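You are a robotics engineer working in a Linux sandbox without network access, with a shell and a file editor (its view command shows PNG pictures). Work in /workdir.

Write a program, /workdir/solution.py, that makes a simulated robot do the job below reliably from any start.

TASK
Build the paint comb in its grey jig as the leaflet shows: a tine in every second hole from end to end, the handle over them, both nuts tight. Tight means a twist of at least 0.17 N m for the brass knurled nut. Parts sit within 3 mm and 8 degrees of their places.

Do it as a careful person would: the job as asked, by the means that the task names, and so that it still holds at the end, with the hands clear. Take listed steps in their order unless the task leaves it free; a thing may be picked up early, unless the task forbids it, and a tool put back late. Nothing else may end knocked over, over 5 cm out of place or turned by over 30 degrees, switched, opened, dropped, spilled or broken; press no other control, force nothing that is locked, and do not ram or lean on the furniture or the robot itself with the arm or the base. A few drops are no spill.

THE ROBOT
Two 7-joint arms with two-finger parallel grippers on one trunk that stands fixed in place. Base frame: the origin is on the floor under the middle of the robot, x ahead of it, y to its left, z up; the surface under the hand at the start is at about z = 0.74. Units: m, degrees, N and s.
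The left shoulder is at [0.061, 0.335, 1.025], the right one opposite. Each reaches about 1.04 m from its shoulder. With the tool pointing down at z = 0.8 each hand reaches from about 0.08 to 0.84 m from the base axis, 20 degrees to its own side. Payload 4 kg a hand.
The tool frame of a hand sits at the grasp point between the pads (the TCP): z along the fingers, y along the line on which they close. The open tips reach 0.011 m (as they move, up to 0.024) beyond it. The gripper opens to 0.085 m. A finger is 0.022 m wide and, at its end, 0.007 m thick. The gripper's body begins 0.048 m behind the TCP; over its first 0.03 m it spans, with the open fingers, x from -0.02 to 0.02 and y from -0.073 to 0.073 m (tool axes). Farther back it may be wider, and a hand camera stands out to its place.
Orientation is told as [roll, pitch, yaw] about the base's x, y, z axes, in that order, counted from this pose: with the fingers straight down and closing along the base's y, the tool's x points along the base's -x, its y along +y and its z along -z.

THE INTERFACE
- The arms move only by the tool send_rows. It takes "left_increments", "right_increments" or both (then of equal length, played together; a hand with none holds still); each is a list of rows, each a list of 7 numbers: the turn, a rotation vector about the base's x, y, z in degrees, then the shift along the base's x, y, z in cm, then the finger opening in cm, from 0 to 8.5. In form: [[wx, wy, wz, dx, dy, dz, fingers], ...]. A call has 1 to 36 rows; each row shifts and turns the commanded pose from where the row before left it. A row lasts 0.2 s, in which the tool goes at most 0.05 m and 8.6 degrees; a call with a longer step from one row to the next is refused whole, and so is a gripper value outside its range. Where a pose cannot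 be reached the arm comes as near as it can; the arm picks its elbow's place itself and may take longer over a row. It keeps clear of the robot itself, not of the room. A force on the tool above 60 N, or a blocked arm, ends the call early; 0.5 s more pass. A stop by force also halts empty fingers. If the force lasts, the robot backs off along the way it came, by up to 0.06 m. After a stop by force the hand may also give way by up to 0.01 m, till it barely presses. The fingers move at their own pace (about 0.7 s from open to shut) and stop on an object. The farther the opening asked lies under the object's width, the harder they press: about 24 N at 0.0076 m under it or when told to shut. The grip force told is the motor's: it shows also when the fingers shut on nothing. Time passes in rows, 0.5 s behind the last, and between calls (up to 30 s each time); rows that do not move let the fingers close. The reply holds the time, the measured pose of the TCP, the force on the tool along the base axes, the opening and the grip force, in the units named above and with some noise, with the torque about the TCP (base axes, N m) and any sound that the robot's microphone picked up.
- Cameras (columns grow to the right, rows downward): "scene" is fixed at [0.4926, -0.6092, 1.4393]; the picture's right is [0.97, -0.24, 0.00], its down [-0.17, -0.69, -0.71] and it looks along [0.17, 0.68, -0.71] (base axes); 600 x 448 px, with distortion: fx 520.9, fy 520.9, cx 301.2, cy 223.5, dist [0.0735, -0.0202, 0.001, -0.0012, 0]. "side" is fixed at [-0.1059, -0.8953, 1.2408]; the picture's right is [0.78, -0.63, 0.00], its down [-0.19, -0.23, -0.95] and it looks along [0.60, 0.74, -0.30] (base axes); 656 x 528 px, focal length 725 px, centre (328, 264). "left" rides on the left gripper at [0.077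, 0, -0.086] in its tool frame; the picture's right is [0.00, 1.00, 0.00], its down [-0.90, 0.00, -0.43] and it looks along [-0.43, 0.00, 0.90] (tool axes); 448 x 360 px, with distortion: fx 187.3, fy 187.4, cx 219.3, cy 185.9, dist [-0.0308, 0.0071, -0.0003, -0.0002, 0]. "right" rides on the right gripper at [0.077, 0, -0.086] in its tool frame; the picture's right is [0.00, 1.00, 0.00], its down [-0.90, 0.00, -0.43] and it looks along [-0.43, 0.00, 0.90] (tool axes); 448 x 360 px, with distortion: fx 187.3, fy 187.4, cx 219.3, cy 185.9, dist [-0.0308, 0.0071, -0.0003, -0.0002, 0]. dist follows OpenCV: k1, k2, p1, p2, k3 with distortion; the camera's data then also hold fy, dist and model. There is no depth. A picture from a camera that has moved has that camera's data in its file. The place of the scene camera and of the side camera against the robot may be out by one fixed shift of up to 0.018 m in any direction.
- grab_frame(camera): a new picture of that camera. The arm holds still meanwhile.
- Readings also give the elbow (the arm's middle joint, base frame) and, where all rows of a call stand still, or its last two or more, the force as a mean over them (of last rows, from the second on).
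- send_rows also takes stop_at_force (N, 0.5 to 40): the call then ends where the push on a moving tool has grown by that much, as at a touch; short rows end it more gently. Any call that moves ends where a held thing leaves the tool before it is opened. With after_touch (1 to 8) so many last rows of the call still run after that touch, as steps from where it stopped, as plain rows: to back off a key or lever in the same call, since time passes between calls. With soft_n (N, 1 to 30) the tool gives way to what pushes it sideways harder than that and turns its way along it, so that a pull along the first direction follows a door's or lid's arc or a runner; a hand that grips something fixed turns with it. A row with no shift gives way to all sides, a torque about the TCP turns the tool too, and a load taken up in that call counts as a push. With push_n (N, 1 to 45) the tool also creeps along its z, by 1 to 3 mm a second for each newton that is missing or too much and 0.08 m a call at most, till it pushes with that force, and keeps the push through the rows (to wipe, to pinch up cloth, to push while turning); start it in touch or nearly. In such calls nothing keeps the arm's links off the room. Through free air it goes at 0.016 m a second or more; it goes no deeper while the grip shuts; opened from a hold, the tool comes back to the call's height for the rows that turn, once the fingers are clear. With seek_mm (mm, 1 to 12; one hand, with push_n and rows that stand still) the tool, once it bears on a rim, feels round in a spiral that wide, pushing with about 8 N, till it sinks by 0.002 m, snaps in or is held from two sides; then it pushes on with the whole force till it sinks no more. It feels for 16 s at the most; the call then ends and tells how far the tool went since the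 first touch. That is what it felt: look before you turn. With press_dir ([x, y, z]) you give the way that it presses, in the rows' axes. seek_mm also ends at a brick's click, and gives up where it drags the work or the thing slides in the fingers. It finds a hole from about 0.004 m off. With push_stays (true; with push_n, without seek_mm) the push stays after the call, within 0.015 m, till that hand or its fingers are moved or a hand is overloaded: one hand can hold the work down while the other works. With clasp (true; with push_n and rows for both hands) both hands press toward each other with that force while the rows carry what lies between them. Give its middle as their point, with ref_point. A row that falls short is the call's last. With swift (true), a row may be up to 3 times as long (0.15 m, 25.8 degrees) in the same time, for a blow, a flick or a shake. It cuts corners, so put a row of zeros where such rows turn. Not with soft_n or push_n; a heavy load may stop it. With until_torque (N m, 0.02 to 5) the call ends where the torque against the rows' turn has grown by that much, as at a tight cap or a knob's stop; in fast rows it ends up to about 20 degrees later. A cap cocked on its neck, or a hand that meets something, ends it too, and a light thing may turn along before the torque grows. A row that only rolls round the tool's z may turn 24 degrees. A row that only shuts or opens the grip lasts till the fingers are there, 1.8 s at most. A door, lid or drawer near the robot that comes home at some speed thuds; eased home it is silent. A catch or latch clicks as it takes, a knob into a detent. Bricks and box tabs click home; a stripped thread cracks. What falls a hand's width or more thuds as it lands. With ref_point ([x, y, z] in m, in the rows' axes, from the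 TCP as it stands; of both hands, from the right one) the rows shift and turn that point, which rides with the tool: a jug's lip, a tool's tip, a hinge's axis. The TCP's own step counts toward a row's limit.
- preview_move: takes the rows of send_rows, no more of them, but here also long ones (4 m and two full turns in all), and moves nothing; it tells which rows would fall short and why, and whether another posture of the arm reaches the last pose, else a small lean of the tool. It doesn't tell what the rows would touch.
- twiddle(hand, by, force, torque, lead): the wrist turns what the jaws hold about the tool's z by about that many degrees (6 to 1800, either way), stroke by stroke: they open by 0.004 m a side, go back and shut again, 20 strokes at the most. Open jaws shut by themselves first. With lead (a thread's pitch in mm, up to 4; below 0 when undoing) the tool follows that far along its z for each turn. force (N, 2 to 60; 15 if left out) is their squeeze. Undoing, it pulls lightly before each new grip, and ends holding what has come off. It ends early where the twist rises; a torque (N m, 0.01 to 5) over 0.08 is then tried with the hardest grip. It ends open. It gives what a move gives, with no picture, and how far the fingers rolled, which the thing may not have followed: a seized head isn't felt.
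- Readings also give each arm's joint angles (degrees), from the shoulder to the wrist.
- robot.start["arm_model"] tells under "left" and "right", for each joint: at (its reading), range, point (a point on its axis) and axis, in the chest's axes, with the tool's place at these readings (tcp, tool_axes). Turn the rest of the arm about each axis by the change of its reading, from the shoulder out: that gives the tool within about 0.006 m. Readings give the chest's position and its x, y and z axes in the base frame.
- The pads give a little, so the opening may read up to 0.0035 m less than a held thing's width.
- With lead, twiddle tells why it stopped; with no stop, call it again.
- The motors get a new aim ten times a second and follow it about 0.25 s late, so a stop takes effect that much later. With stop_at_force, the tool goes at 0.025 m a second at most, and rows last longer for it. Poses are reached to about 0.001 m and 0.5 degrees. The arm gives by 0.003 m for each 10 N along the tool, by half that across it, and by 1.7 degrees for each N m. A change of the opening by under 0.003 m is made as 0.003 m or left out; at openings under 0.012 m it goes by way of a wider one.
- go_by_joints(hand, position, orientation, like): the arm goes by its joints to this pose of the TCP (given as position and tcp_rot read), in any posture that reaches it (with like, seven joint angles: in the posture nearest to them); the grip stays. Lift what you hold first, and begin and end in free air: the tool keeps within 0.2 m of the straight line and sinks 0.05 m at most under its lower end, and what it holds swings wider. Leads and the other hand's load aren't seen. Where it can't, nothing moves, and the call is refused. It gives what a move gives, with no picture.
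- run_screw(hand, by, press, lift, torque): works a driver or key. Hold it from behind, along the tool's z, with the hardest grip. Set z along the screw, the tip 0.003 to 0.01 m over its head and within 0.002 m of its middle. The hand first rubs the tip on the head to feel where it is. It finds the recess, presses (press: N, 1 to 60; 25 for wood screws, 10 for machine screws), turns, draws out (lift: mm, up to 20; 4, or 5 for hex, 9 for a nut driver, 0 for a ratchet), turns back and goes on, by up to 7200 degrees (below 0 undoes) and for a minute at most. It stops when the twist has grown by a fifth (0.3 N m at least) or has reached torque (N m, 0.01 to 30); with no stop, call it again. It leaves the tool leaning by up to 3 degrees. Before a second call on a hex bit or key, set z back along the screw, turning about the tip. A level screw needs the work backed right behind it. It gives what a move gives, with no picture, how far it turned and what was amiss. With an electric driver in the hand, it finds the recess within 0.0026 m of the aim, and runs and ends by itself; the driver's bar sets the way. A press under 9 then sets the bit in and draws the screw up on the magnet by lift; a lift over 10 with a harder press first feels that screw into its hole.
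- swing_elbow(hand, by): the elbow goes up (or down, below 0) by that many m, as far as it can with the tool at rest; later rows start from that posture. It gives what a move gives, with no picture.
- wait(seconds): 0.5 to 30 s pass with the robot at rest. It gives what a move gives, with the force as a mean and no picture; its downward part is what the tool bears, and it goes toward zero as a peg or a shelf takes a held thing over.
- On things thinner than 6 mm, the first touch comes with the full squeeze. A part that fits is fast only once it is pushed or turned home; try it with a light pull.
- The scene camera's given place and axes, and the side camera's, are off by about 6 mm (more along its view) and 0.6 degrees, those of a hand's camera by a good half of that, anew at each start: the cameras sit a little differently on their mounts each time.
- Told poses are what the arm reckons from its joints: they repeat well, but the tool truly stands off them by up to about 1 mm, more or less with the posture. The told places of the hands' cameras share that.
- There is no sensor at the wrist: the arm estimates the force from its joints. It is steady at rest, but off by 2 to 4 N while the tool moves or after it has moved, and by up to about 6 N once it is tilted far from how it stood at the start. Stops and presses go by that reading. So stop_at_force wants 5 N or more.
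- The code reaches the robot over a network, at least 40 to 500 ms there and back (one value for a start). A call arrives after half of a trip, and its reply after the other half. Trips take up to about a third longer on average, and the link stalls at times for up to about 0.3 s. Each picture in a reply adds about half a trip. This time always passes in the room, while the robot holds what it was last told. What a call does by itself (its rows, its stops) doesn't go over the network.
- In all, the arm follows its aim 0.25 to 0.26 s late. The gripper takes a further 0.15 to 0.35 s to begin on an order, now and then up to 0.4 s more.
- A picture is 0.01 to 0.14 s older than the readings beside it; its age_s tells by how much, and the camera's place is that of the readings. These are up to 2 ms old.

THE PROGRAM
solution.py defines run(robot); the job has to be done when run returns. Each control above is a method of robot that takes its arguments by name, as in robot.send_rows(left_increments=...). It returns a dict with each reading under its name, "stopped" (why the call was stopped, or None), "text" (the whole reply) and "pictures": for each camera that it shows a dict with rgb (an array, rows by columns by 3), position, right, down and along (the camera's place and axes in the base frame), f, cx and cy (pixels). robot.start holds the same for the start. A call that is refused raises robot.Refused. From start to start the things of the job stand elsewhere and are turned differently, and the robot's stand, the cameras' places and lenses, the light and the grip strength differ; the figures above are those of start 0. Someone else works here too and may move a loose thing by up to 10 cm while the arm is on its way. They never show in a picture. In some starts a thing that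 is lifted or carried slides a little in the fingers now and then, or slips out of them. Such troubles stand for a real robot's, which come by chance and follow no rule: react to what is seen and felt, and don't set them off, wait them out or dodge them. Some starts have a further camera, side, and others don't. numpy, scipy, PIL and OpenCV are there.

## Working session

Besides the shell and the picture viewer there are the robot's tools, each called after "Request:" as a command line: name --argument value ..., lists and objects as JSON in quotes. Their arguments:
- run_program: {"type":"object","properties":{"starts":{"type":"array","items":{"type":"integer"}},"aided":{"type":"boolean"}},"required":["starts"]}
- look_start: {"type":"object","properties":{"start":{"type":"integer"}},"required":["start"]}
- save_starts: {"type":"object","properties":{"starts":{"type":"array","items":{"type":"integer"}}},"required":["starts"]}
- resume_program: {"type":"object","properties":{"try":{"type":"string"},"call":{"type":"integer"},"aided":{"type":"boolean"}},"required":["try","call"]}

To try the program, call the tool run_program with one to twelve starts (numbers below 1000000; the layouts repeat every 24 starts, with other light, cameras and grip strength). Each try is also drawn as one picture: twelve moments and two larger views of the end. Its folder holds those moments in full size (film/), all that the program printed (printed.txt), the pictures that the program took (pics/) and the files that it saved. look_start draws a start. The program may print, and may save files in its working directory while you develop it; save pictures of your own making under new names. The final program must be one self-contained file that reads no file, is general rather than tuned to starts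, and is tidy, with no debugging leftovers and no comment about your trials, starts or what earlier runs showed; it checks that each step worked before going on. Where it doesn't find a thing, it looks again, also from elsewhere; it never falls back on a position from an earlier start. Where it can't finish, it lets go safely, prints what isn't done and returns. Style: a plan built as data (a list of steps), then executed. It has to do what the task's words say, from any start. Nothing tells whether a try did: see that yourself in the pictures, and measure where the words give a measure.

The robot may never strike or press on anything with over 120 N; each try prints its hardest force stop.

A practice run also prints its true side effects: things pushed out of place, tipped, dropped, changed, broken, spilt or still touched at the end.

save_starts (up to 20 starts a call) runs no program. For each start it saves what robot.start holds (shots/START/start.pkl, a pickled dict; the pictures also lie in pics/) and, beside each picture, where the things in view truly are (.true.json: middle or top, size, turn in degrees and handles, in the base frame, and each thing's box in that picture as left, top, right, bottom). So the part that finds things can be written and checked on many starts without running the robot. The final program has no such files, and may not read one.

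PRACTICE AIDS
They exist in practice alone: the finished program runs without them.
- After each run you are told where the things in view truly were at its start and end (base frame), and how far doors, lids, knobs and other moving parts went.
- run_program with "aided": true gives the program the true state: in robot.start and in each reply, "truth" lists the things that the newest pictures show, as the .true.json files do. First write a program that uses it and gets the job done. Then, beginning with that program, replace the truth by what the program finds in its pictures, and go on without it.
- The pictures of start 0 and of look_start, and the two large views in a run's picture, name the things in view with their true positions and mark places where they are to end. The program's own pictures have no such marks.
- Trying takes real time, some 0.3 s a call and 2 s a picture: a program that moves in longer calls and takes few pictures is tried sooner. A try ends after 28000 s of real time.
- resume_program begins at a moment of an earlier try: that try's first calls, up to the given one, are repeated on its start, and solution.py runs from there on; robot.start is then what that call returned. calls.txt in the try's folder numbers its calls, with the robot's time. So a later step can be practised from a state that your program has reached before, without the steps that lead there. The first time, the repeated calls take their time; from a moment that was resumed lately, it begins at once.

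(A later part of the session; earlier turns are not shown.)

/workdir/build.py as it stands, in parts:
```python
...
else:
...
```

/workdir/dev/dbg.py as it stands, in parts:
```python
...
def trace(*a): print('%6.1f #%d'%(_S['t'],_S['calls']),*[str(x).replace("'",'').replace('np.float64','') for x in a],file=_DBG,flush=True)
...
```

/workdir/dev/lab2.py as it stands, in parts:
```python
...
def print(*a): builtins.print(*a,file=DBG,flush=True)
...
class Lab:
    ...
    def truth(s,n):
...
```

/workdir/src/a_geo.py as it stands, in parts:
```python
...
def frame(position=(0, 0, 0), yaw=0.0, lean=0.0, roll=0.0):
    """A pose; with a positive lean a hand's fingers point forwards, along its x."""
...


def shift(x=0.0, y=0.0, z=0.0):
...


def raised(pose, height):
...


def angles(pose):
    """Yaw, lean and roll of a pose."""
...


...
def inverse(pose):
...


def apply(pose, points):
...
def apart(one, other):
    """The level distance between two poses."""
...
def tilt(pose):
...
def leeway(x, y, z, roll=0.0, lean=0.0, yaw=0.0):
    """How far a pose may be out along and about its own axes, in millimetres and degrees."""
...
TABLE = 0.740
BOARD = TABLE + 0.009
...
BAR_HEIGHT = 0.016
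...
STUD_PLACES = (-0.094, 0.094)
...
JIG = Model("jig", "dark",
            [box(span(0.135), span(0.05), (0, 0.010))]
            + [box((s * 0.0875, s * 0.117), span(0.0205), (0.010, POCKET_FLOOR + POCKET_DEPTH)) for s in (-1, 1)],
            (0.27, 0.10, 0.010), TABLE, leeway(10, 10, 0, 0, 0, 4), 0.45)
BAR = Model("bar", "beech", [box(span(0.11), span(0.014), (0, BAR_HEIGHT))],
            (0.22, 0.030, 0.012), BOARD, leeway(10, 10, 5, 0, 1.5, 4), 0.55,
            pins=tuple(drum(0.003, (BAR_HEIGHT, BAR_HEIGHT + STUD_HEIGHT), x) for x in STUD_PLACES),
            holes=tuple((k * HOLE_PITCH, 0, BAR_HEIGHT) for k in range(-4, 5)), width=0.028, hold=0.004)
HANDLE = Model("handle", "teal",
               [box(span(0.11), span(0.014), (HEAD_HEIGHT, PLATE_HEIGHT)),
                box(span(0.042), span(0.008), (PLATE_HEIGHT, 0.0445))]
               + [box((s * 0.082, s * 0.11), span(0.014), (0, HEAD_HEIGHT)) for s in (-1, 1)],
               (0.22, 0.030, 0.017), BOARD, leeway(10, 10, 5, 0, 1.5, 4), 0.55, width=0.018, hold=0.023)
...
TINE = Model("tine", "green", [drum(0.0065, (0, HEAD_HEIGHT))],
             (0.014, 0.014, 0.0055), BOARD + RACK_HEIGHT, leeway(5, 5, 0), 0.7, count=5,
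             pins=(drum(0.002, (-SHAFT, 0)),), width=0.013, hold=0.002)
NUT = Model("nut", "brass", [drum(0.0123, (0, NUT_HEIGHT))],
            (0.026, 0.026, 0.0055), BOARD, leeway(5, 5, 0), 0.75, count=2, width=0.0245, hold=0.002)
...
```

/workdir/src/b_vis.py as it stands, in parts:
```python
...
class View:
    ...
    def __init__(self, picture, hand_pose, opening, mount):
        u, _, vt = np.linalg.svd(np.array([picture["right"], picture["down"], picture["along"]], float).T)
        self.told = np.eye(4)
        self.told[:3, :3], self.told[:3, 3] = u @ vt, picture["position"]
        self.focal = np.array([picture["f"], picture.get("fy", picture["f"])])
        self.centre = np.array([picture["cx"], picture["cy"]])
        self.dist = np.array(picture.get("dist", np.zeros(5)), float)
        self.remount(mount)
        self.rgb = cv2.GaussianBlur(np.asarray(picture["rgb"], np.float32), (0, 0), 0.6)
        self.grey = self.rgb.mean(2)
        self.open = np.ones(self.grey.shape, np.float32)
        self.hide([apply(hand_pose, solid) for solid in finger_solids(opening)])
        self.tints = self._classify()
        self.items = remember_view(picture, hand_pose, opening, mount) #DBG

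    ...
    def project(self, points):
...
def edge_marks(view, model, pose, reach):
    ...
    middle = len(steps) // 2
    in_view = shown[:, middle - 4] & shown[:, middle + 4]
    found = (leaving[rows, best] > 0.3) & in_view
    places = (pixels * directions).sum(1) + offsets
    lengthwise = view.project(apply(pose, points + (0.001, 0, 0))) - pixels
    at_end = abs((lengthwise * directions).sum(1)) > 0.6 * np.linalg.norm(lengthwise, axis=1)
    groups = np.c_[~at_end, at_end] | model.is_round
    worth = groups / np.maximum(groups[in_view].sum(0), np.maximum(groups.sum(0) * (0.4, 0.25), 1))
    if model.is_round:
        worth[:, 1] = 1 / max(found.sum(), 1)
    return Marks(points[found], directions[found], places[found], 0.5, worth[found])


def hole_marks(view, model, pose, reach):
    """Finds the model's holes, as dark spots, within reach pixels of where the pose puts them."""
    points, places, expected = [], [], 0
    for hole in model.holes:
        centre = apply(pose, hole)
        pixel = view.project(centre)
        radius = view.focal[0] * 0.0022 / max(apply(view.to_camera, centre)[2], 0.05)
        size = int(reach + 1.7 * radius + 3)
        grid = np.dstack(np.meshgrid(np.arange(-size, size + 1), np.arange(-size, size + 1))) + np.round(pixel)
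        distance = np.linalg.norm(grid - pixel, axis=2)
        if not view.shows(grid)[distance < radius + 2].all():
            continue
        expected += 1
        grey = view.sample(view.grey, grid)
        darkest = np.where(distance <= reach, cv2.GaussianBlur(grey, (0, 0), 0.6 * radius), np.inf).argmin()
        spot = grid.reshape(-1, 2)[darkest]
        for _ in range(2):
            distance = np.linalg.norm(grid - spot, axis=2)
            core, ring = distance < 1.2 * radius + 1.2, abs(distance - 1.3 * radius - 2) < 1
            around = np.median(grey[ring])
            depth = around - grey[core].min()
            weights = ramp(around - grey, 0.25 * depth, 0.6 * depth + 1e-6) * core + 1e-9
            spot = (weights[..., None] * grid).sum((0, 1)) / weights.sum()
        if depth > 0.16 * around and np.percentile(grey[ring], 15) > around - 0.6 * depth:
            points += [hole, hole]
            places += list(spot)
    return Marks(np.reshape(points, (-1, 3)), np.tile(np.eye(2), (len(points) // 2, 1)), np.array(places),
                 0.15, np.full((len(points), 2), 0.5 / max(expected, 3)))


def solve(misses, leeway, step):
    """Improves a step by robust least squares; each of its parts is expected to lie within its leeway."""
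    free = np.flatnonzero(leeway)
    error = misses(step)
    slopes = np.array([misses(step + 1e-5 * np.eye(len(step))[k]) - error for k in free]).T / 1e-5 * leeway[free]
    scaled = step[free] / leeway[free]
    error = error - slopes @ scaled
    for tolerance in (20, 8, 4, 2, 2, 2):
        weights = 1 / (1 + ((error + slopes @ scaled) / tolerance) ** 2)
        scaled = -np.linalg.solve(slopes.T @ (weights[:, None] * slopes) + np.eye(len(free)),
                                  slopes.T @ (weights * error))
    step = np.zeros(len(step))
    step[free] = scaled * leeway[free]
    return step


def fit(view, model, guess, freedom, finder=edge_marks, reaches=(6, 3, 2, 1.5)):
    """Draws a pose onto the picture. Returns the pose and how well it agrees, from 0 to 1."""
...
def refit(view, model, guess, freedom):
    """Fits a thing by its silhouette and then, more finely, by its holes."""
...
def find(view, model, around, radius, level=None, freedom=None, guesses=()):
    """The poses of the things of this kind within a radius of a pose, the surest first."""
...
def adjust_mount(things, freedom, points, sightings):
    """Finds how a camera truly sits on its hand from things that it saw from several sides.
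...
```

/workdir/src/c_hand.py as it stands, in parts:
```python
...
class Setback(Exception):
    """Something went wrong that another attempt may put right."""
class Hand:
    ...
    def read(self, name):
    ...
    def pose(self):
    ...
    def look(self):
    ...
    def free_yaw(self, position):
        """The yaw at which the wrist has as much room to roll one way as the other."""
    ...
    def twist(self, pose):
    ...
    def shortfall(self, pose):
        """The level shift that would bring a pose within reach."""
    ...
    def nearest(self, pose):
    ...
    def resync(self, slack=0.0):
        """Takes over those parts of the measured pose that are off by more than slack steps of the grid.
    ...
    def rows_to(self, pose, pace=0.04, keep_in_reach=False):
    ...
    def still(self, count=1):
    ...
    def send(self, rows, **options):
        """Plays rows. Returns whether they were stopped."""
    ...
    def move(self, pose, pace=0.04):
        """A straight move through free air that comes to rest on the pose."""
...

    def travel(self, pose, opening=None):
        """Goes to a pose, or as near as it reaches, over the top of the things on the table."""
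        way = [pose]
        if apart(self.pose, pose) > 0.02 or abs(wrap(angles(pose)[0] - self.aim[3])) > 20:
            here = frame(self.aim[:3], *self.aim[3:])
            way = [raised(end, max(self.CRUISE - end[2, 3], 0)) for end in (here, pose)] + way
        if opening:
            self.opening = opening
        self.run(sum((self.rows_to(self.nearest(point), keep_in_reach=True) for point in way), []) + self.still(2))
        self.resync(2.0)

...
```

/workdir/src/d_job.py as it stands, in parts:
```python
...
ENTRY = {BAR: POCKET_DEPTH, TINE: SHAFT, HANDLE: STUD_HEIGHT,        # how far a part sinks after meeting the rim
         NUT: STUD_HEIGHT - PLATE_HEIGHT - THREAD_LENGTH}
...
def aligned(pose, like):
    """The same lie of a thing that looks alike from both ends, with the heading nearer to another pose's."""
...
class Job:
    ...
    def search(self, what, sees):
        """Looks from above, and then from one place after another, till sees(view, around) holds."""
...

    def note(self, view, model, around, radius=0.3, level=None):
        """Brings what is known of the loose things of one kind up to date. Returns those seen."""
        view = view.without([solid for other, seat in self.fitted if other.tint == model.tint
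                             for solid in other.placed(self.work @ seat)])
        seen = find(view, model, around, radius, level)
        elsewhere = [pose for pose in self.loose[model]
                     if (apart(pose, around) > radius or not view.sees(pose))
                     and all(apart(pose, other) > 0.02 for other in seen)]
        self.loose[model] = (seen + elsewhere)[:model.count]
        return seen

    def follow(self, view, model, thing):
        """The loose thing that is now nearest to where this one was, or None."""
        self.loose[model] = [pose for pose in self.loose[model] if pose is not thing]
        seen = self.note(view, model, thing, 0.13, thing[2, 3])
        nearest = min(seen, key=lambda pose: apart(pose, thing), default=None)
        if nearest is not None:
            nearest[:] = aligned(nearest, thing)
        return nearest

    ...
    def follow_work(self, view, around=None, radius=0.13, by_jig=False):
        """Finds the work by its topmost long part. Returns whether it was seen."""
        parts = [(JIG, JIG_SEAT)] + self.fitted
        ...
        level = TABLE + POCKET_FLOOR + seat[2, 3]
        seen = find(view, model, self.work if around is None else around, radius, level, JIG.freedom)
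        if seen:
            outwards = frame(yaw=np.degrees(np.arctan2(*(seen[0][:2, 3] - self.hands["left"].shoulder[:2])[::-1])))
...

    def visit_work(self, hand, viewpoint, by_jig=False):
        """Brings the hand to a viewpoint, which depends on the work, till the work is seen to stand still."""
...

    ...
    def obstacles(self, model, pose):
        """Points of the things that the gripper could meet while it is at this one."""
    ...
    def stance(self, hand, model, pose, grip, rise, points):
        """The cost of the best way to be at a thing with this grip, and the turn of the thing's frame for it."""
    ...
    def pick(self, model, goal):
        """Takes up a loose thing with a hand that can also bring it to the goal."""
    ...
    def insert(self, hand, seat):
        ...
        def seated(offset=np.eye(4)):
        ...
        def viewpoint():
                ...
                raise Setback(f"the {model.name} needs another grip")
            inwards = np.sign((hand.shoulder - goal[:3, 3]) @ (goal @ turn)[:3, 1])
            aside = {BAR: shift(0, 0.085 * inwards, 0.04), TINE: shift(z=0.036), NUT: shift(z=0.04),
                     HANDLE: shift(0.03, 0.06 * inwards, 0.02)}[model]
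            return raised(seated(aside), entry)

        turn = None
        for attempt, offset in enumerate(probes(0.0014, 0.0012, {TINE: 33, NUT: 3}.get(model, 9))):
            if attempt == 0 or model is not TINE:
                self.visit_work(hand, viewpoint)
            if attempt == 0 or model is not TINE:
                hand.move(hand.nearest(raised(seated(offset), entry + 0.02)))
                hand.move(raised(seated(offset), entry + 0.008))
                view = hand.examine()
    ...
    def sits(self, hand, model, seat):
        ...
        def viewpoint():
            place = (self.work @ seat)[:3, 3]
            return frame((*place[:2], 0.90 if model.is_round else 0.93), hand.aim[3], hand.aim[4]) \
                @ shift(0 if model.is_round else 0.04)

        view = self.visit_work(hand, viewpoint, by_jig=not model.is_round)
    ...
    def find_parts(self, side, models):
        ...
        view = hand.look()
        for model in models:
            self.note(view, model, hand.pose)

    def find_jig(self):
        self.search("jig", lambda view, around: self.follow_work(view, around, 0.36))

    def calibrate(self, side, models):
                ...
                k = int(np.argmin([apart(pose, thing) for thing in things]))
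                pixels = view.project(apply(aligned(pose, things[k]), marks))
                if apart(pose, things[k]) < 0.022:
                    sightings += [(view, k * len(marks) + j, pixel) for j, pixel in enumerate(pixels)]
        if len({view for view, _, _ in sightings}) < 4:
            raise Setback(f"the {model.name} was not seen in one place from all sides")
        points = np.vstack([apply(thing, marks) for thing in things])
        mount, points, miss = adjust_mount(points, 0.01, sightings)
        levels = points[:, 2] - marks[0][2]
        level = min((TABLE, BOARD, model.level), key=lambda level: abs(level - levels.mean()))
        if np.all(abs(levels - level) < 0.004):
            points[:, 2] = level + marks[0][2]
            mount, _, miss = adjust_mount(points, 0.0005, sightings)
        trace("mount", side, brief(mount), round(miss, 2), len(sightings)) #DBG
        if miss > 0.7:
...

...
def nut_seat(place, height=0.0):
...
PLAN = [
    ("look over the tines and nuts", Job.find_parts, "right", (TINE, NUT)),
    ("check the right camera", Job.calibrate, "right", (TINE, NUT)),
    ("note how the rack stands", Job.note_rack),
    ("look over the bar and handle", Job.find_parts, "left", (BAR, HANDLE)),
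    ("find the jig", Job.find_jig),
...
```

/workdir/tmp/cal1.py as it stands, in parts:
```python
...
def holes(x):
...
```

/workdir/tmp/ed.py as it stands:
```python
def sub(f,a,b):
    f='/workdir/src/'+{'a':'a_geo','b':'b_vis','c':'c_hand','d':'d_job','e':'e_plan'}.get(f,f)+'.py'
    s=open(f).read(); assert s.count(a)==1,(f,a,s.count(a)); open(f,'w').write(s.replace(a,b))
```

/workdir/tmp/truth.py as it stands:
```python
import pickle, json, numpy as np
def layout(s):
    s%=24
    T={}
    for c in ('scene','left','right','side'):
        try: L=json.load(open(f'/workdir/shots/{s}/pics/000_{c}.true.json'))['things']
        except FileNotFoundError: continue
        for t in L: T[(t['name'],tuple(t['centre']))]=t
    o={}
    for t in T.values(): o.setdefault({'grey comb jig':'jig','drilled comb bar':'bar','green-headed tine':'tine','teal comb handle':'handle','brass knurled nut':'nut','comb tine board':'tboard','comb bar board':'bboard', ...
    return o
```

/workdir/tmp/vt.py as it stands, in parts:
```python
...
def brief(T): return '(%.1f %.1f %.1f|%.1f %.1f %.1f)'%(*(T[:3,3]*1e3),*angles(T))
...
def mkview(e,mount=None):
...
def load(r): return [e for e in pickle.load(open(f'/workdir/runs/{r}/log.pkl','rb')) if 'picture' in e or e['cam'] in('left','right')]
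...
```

```bash
cd /workdir && cat > tmp/t2.py <<'E'
exec(open('/workdir/tmp/vt.py').read())
for r in ['017_start0','017_start1','017_start3','017_start5']:
    L=load(r); print(r); n=0
    for i,e in enumerate(L):
        b=[x for x in e['items'] if x[0]=='bar']
        if not (e['opening']<.03 and len(b)==1): continue
        n+=1
        if n>5: break
        v=mkview(e); H=e['hand_pose']; fr=leeway(5,.7,3,0,4,.7); G=H@shift(z=-.028); o=[]
        for ch in (v.rgb.mean(2),v.rgb[...,0]-v.rgb[...,2]):
            v.grey=ch; p,q=refit(v,BAR,G,fr); o.append(brief(inverse(H)@p)+' %.2f'%q)
        p,q=fit(v,BAR,G,fr); print('  ',i,*o,'edge',brief(inverse(H)@p),round(q,2))
E
python tmp/t2.py
```

```text
017_start0
   13 (0.7 0.9 -28.2|0.3 0.1 0.0) 0.98 (0.7 0.9 -28.2|0.3 0.1 0.0) 0.98 edge (0.7 0.9 -27.9|0.3 -0.0 0.0) 0.96
   14 (0.7 0.5 -29.8|0.2 0.7 0.0) 1.00 (-0.7 0.6 -28.1|0.2 -0.1 0.0) 1.00 edge (-0.3 0.4 -28.3|0.2 -0.2 0.0) 1.0
   15 (0.9 0.9 -30.3|0.2 0.8 -0.0) 1.00 (-0.7 0.9 -28.4|0.2 -0.1 0.0) 1.00 edge (-0.3 0.8 -28.4|0.2 0.0 -0.0) 0.99
   16 (0.7 0.8 -30.1|0.3 0.8 -0.0) 1.00 (-0.9 0.9 -28.2|0.3 -0.1 0.0) 1.00 edge (-0.6 0.7 -28.4|0.2 -0.0 0.0) 0.99
   17 (0.8 -0.2 -29.5|0.3 0.6 -0.0) 0.98 (-0.8 -0.1 -27.6|0.3 -0.4 0.0) 0.98 edge (-0.3 -0.3 -28.0|0.2 -0.1 0.0) 0.95
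017_start1
   13 (-0.3 0.1 -28.0|0.1 0.3 -0.0) 0.70 (-0.4 0.1 -27.8|0.1 0.2 -0.0) 0.70 edge (0.7 0.1 -27.8|0.0 0.1 -0.0) 0.4
   14 (1.4 -0.3 -30.1|0.0 1.1 -0.0) 0.70 (-0.1 -0.3 -28.5|0.1 0.4 -0.0) 0.70 edge (0.3 -0.4 -28.5|0.0 0.2 -0.0) 0.4
   15 (1.7 -0.4 -30.0|0.0 1.0 -0.0) 0.66 (0.2 -0.4 -28.2|0.1 0.1 -0.0) 0.70 edge (-0.1 -0.5 -28.4|0.0 0.1 -0.0) 0.4
   16 (2.0 -0.5 -29.9|0.1 1.2 -0.0) 0.70 (0.4 -0.4 -28.0|0.2 0.2 -0.0) 0.66 edge (0.2 -0.6 -28.0|0.1 0.1 -0.0) 0.4
   17 (1.4 -0.7 -29.8|0.1 1.0 -0.0) 0.66 (-0.0 -0.7 -28.2|0.1 0.3 -0.0) 0.70 edge (0.3 -0.7 -28.2|0.1 0.1 -0.0) 0.4
017_start3
   14 (-0.0 0.7 -28.2|-0.0 0.3 0.0) 0.99 (-0.1 0.8 -28.1|-0.0 0.3 0.0) 0.99 edge (0.3 0.8 -28.2|0.0 0.3 -0.0) 0.96
   15 (2.0 0.8 -29.9|-0.1 1.4 0.0) 1.00 (0.5 0.8 -28.2|-0.0 0.6 0.0) 1.00 edge (0.8 0.8 -28.3|-0.0 0.4 0.0) 1.0
   16 (1.5 0.8 -29.9|-0.0 1.3 0.0) 1.00 (0.0 0.8 -28.2|0.0 0.4 -0.0) 1.00 edge (0.4 0.8 -28.2|0.1 0.5 -0.0) 1.0
   17 (2.7 -0.3 -30.2|-0.0 1.3 0.0) 1.00 (1.2 -0.3 -28.4|0.1 0.4 -0.0) 1.00 edge (1.6 -0.4 -28.5|0.0 0.5 -0.0) 1.0
   18 (2.0 -0.5 -29.6|-0.0 1.1 0.0) 0.93 (1.7 -0.4 -29.4|0.0 1.0 0.0) 0.88 edge (1.3 -0.6 -28.2|0.1 0.5 -0.0) 0.94
017_start5
   13 (1.6 0.7 -27.8|-0.2 0.0 -0.0) 1.00 (1.4 0.7 -27.6|-0.2 -0.1 -0.0) 1.00 edge (1.7 0.8 -27.7|-0.1 -0.2 -0.0) 1.0
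   14 (2.2 0.7 -34.8|-0.0 0.5 0.0) 0.94 (0.9 0.7 -33.2|-0.0 -0.3 -0.0) 0.99 edge (1.1 0.7 -33.1|-0.0 0.0 0.0) 1.0
   15 (2.6 0.4 -33.9|0.0 0.5 -0.0) 0.96 (1.2 0.4 -32.3|0.0 -0.3 -0.0) 1.00 edge (1.6 0.5 -32.2|0.0 -0.1 0.0) 1.0
   16 (2.2 -0.2 -34.8|0.0 0.2 -0.0) 0.69 (1.1 -0.1 -33.4|0.1 -0.4 0.0) 0.65 edge (-0.1 -0.2 -33.6|0.0 -0.1 0.0) 0.38
   17 (2.4 -0.7 -34.7|0.0 0.4 0.0) 0.70 (1.1 -0.7 -33.2|0.1 -0.4 0.0) 0.61 edge (0.0 -0.8 -33.1|0.0 -0.0 0.0) 0.39
```

```bash
cd /workdir && python - <<'E'
exec(open('/workdir/tmp/ed.py').read())
sub('b','''        self.grey = self.rgb.mean(2)
        self.open = np.ones(self.grey.shape, np.float32)''','''        self.warmth = self.rgb[..., 0] - self.rgb[..., 2]
        self.open = np.ones(self.warmth.shape, np.float32)''')
s=open('src/b_vis.py').read(); i=s.index('def hole_marks'); j=s.index('def solve')
t=s[i:j].replace('view.grey','view.warmth').replace('grey','warmth').replace('as dark spots','as colourless spots').replace('darkest','palest').replace('0.16 * around','0.2 * around > 0')
open('src/b_vis.py','w').write(s[:i]+t+s[j:])
s=open('src/d_job.py').read(); i=s.index('                pixels = view.project(apply(aligned(pose, things[k]), marks))'); j=s.index('        trace("mount"')
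s=s[:i]+'''                if apart(pose, things[k]) < 0.022:
                    sightings.append((view, k, view.project(apply(aligned(pose, things[k]), marks))))
        if len({view for view, _, _ in sightings}) < 4:
            raise Setback(f"the {model.name} was not seen in one place from all sides")
        mount, things, miss = adjust_mount(things, leeway(20, 20, 10, 0, 2, 5), marks, sightings)
        level = min((TABLE, BOARD, model.level), key=lambda level: abs(level - things[0][2, 3]))
        if all(abs(thing[2, 3] - level) < 0.004 and tilt(thing) < 1 for thing in things):
            things = [frame((*thing[:2, 3], level), angles(thing)[0]) for thing in things]
            mount, _, miss = adjust_mount(things, leeway(20, 20, 0.5, 0, 0.2, 5), marks, sightings)
'''+s[j:]
open('src/d_job.py','w').write(s)
sub('d','''        seen = find(view, model, self.work if around is None else around, radius, level, JIG.freedom)
''','''        guesses = [] if self.work is None else [self.work @ seat]
        seen = find(view, model, self.work if around is None else around, radius, level, JIG.freedom, guesses)
''')
sub('d','''        seen = find(view, model, around, radius, level)
''','''        seen = find(view, model, around, radius, level, guesses=guesses)
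''')
sub('d','''radius=0.3, level=None):''','''radius=0.3, level=None, guesses=()):''')
sub('d','''self.note(view, model, thing, 0.13, thing[2, 3])''','''self.note(view, model, thing, 0.13, thing[2, 3], [thing])''')
sub('d','''    def visit_work(self''','''    def across_work(self, hand, height):
        """A pose from which the camera sees the work from end to end, also past a long load."""
        poses = [frame((*self.work[:2, 3], height), angles(self.work)[0] + turn) @ shift(0.05) for turn in (-90, 90)]
        return min((pose for pose in poses if abs(hand.twist(pose)) < 150),
                   key=lambda pose: abs(hand.twist(pose) - hand.twist(hand.pose)) + 3000 * np.linalg.norm(hand.shortfall(pose)))

    def visit_work(self''')
sub('d','''            inwards = np.sign((hand.shoulder - goal[:3, 3]) @ (goal @ turn)[:3, 1])
            aside = {BAR: shift(0, 0.085 * inwards, 0.04), TINE: shift(z=0.036), NUT: shift(z=0.04),
                     HANDLE: shift(0.03, 0.06 * inwards, 0.02)}[model]
            return raised(seated(aside), entry)
''','''            if model.is_round:
                return raised(seated(), entry + 0.038)
            return self.across_work(hand, goal[2, 3] + entry + 0.035) @ inverse(hand.held)
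''')
sub('d','''            if attempt == 0 or model is not TINE:
                self.visit_work(hand, viewpoint)
            if attempt == 0 or model is not TINE:
                hand.move(hand.nearest(raised(seated(offset), entry + 0.02)))
''','''            if attempt % 3 == 0 and (attempt == 0 or model is not TINE):
                self.visit_work(hand, viewpoint)
                hand.travel(raised(seated(offset), entry + 0.03), cruise=0)
''')
sub('c','''    def travel(self, pose, opening=None):''','''    def travel(self, pose, opening=None, cruise=CRUISE):''')
sub('c','''max(self.CRUISE - end[2, 3], 0)''','''max(cruise - end[2, 3], 0)''')
sub('d','''            place = (self.work @ seat)[:3, 3]
            return frame((*place[:2], 0.90 if model.is_round else 0.93), hand.aim[3], hand.aim[4]) \\
                @ shift(0 if model.is_round else 0.04)
''','''            if model.is_round:
                return frame((*(self.work @ seat)[:2, 3], 0.90), hand.aim[3], hand.aim[4])
            return self.across_work(hand, hand.CRUISE)
''')
sub('a','''leeway(10, 10, 0, 0, 0, 4), 0.45)''','''leeway(10, 10, 0, 0, 0, 4), 0.6)''')
sub('d','''    def find_jig(self):
        self.search("jig", lambda view, around: self.follow_work(view, around, 0.36))''','''    def find_jig(self):
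        self.search("jig", lambda view, around: self.follow_work(view, around, 0.4))''')
sub('d','''        for model in models:
            self.note(view, model, place, 0.25)
''','''        for model in models:
            self.note(view, model, place, 0.25, guesses=self.loose[model])
''')
E
python - <<'E'
exec(open('/workdir/tmp/truth.py').read())
tab={s:layout(s)['jig'][0]['centre'][:2]+layout(s)['bar'][0]['centre'][:2] for s in range(24)}
open('/workdir/dev/dbg.py','a').write(f'''_LAYOUTS={tab!r}
def layout_id(robot):
    T=robot.start['truth']; T=T['things'] if isinstance(T,dict) else T
    j=[t for t in T if 'jig' in t['name']][0]['centre'][:2]+[t for t in T if 'drilled' in t['name']][0]['centre'][:2]
    return min(_LAYOUTS,key=lambda s:np.abs(np.array(_LAYOUTS[s])-j).sum())
def show_truth(job,*names):
    T=job.robot.grab_frame(camera='scene').get('truth') or []
    trace('TRUTH',[(t['name'].split()[-1],t['centre'],t['yaw'],t['tilt']) for t in T if t['name'].split()[-1] in names and 'board' not in t['name']])
''')
E
cat > dev/droplab.py <<'E'

def drop_one(job, model, seat, k):
    rng=np.random.default_rng(_S['lay']*100+k)
    keep=[p.copy() for p in job.loose[model]]
    hand=job.pick(model, job.work@seat); at=hand.pose@hand.held
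    job.loose[model]=[p for p in keep if apart(p,at)>0.02]
    goal=job.work@seat; turn=job.stance(hand,model,goal,inverse(hand.held),ENTRY[model]+.01,job.obstacles(model,goal))[1]
    end=raised(goal@turn@inverse(hand.held),ENTRY[model]+.038)
    here=frame(hand.aim[:3],*hand.aim[3:]); rows=[]
    for p in (raised(here,max(.93-here[2,3],0)),raised(end,max(.93-end[2,3],0)),end): rows+=hand.rows_to(hand.nearest(p),keep_in_reach=True)
    rows=[list(r) for r in rows+hand.still(2)]; n=int(rng.integers(0,len(rows)-1))
    for r in rows[n:]: r[6]=100*model.width+2
    hand.load=None; hand.opening=model.width+.02; hand.send(rows); hand.resync(2.0)
    trace('DROP',model.name,'row',n,'of',len(rows),brief(here),brief(end))
    job.robot.wait(seconds=2)
    mid=here[:3,3]+(end[:3,3]-here[:3,3])*min(1,(n+1)/len(rows)*1.1)
    for tw,h in((-110,.97),(0,.95),(110,.95)):
        hand.travel(frame((*mid[:2],h),hand.free_yaw(mid)+tw),.085); hand.look()
    hand.travel(frame((.42,.35*hand.outwards+.1,1.02),hand.free_yaw(np.array([.42,.35*hand.outwards]))+60*hand.winding)) if k in(4,6,7) else None
    show_truth(job,model.name)
_run2=run
def run(robot):
    _S['lay']=layout_id(robot)
    if _S['lay'] in (2,6,9,12,13,15,18):
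        PLAN[7:]=[('drop tine',drop_one,TINE,shift(*BAR.holes[2*k]),k) for k in range(5)]+[('drop nut',drop_one,NUT,nut_seat(STUD_PLACES[k],.006),5+k) for k in range(2)]+[('drop handle',drop_one,HANDLE,shift(z=BAR_HEIGHT),7)]
    _run2(robot)
E
python build.py dev extra=dev/droplab.py; grep -n 'pose\]' src/d_job.py | head -3
```

```text
1256 lines
300:        self.loose[model] = ([pose] + self.loose[model])[:model.count]
```

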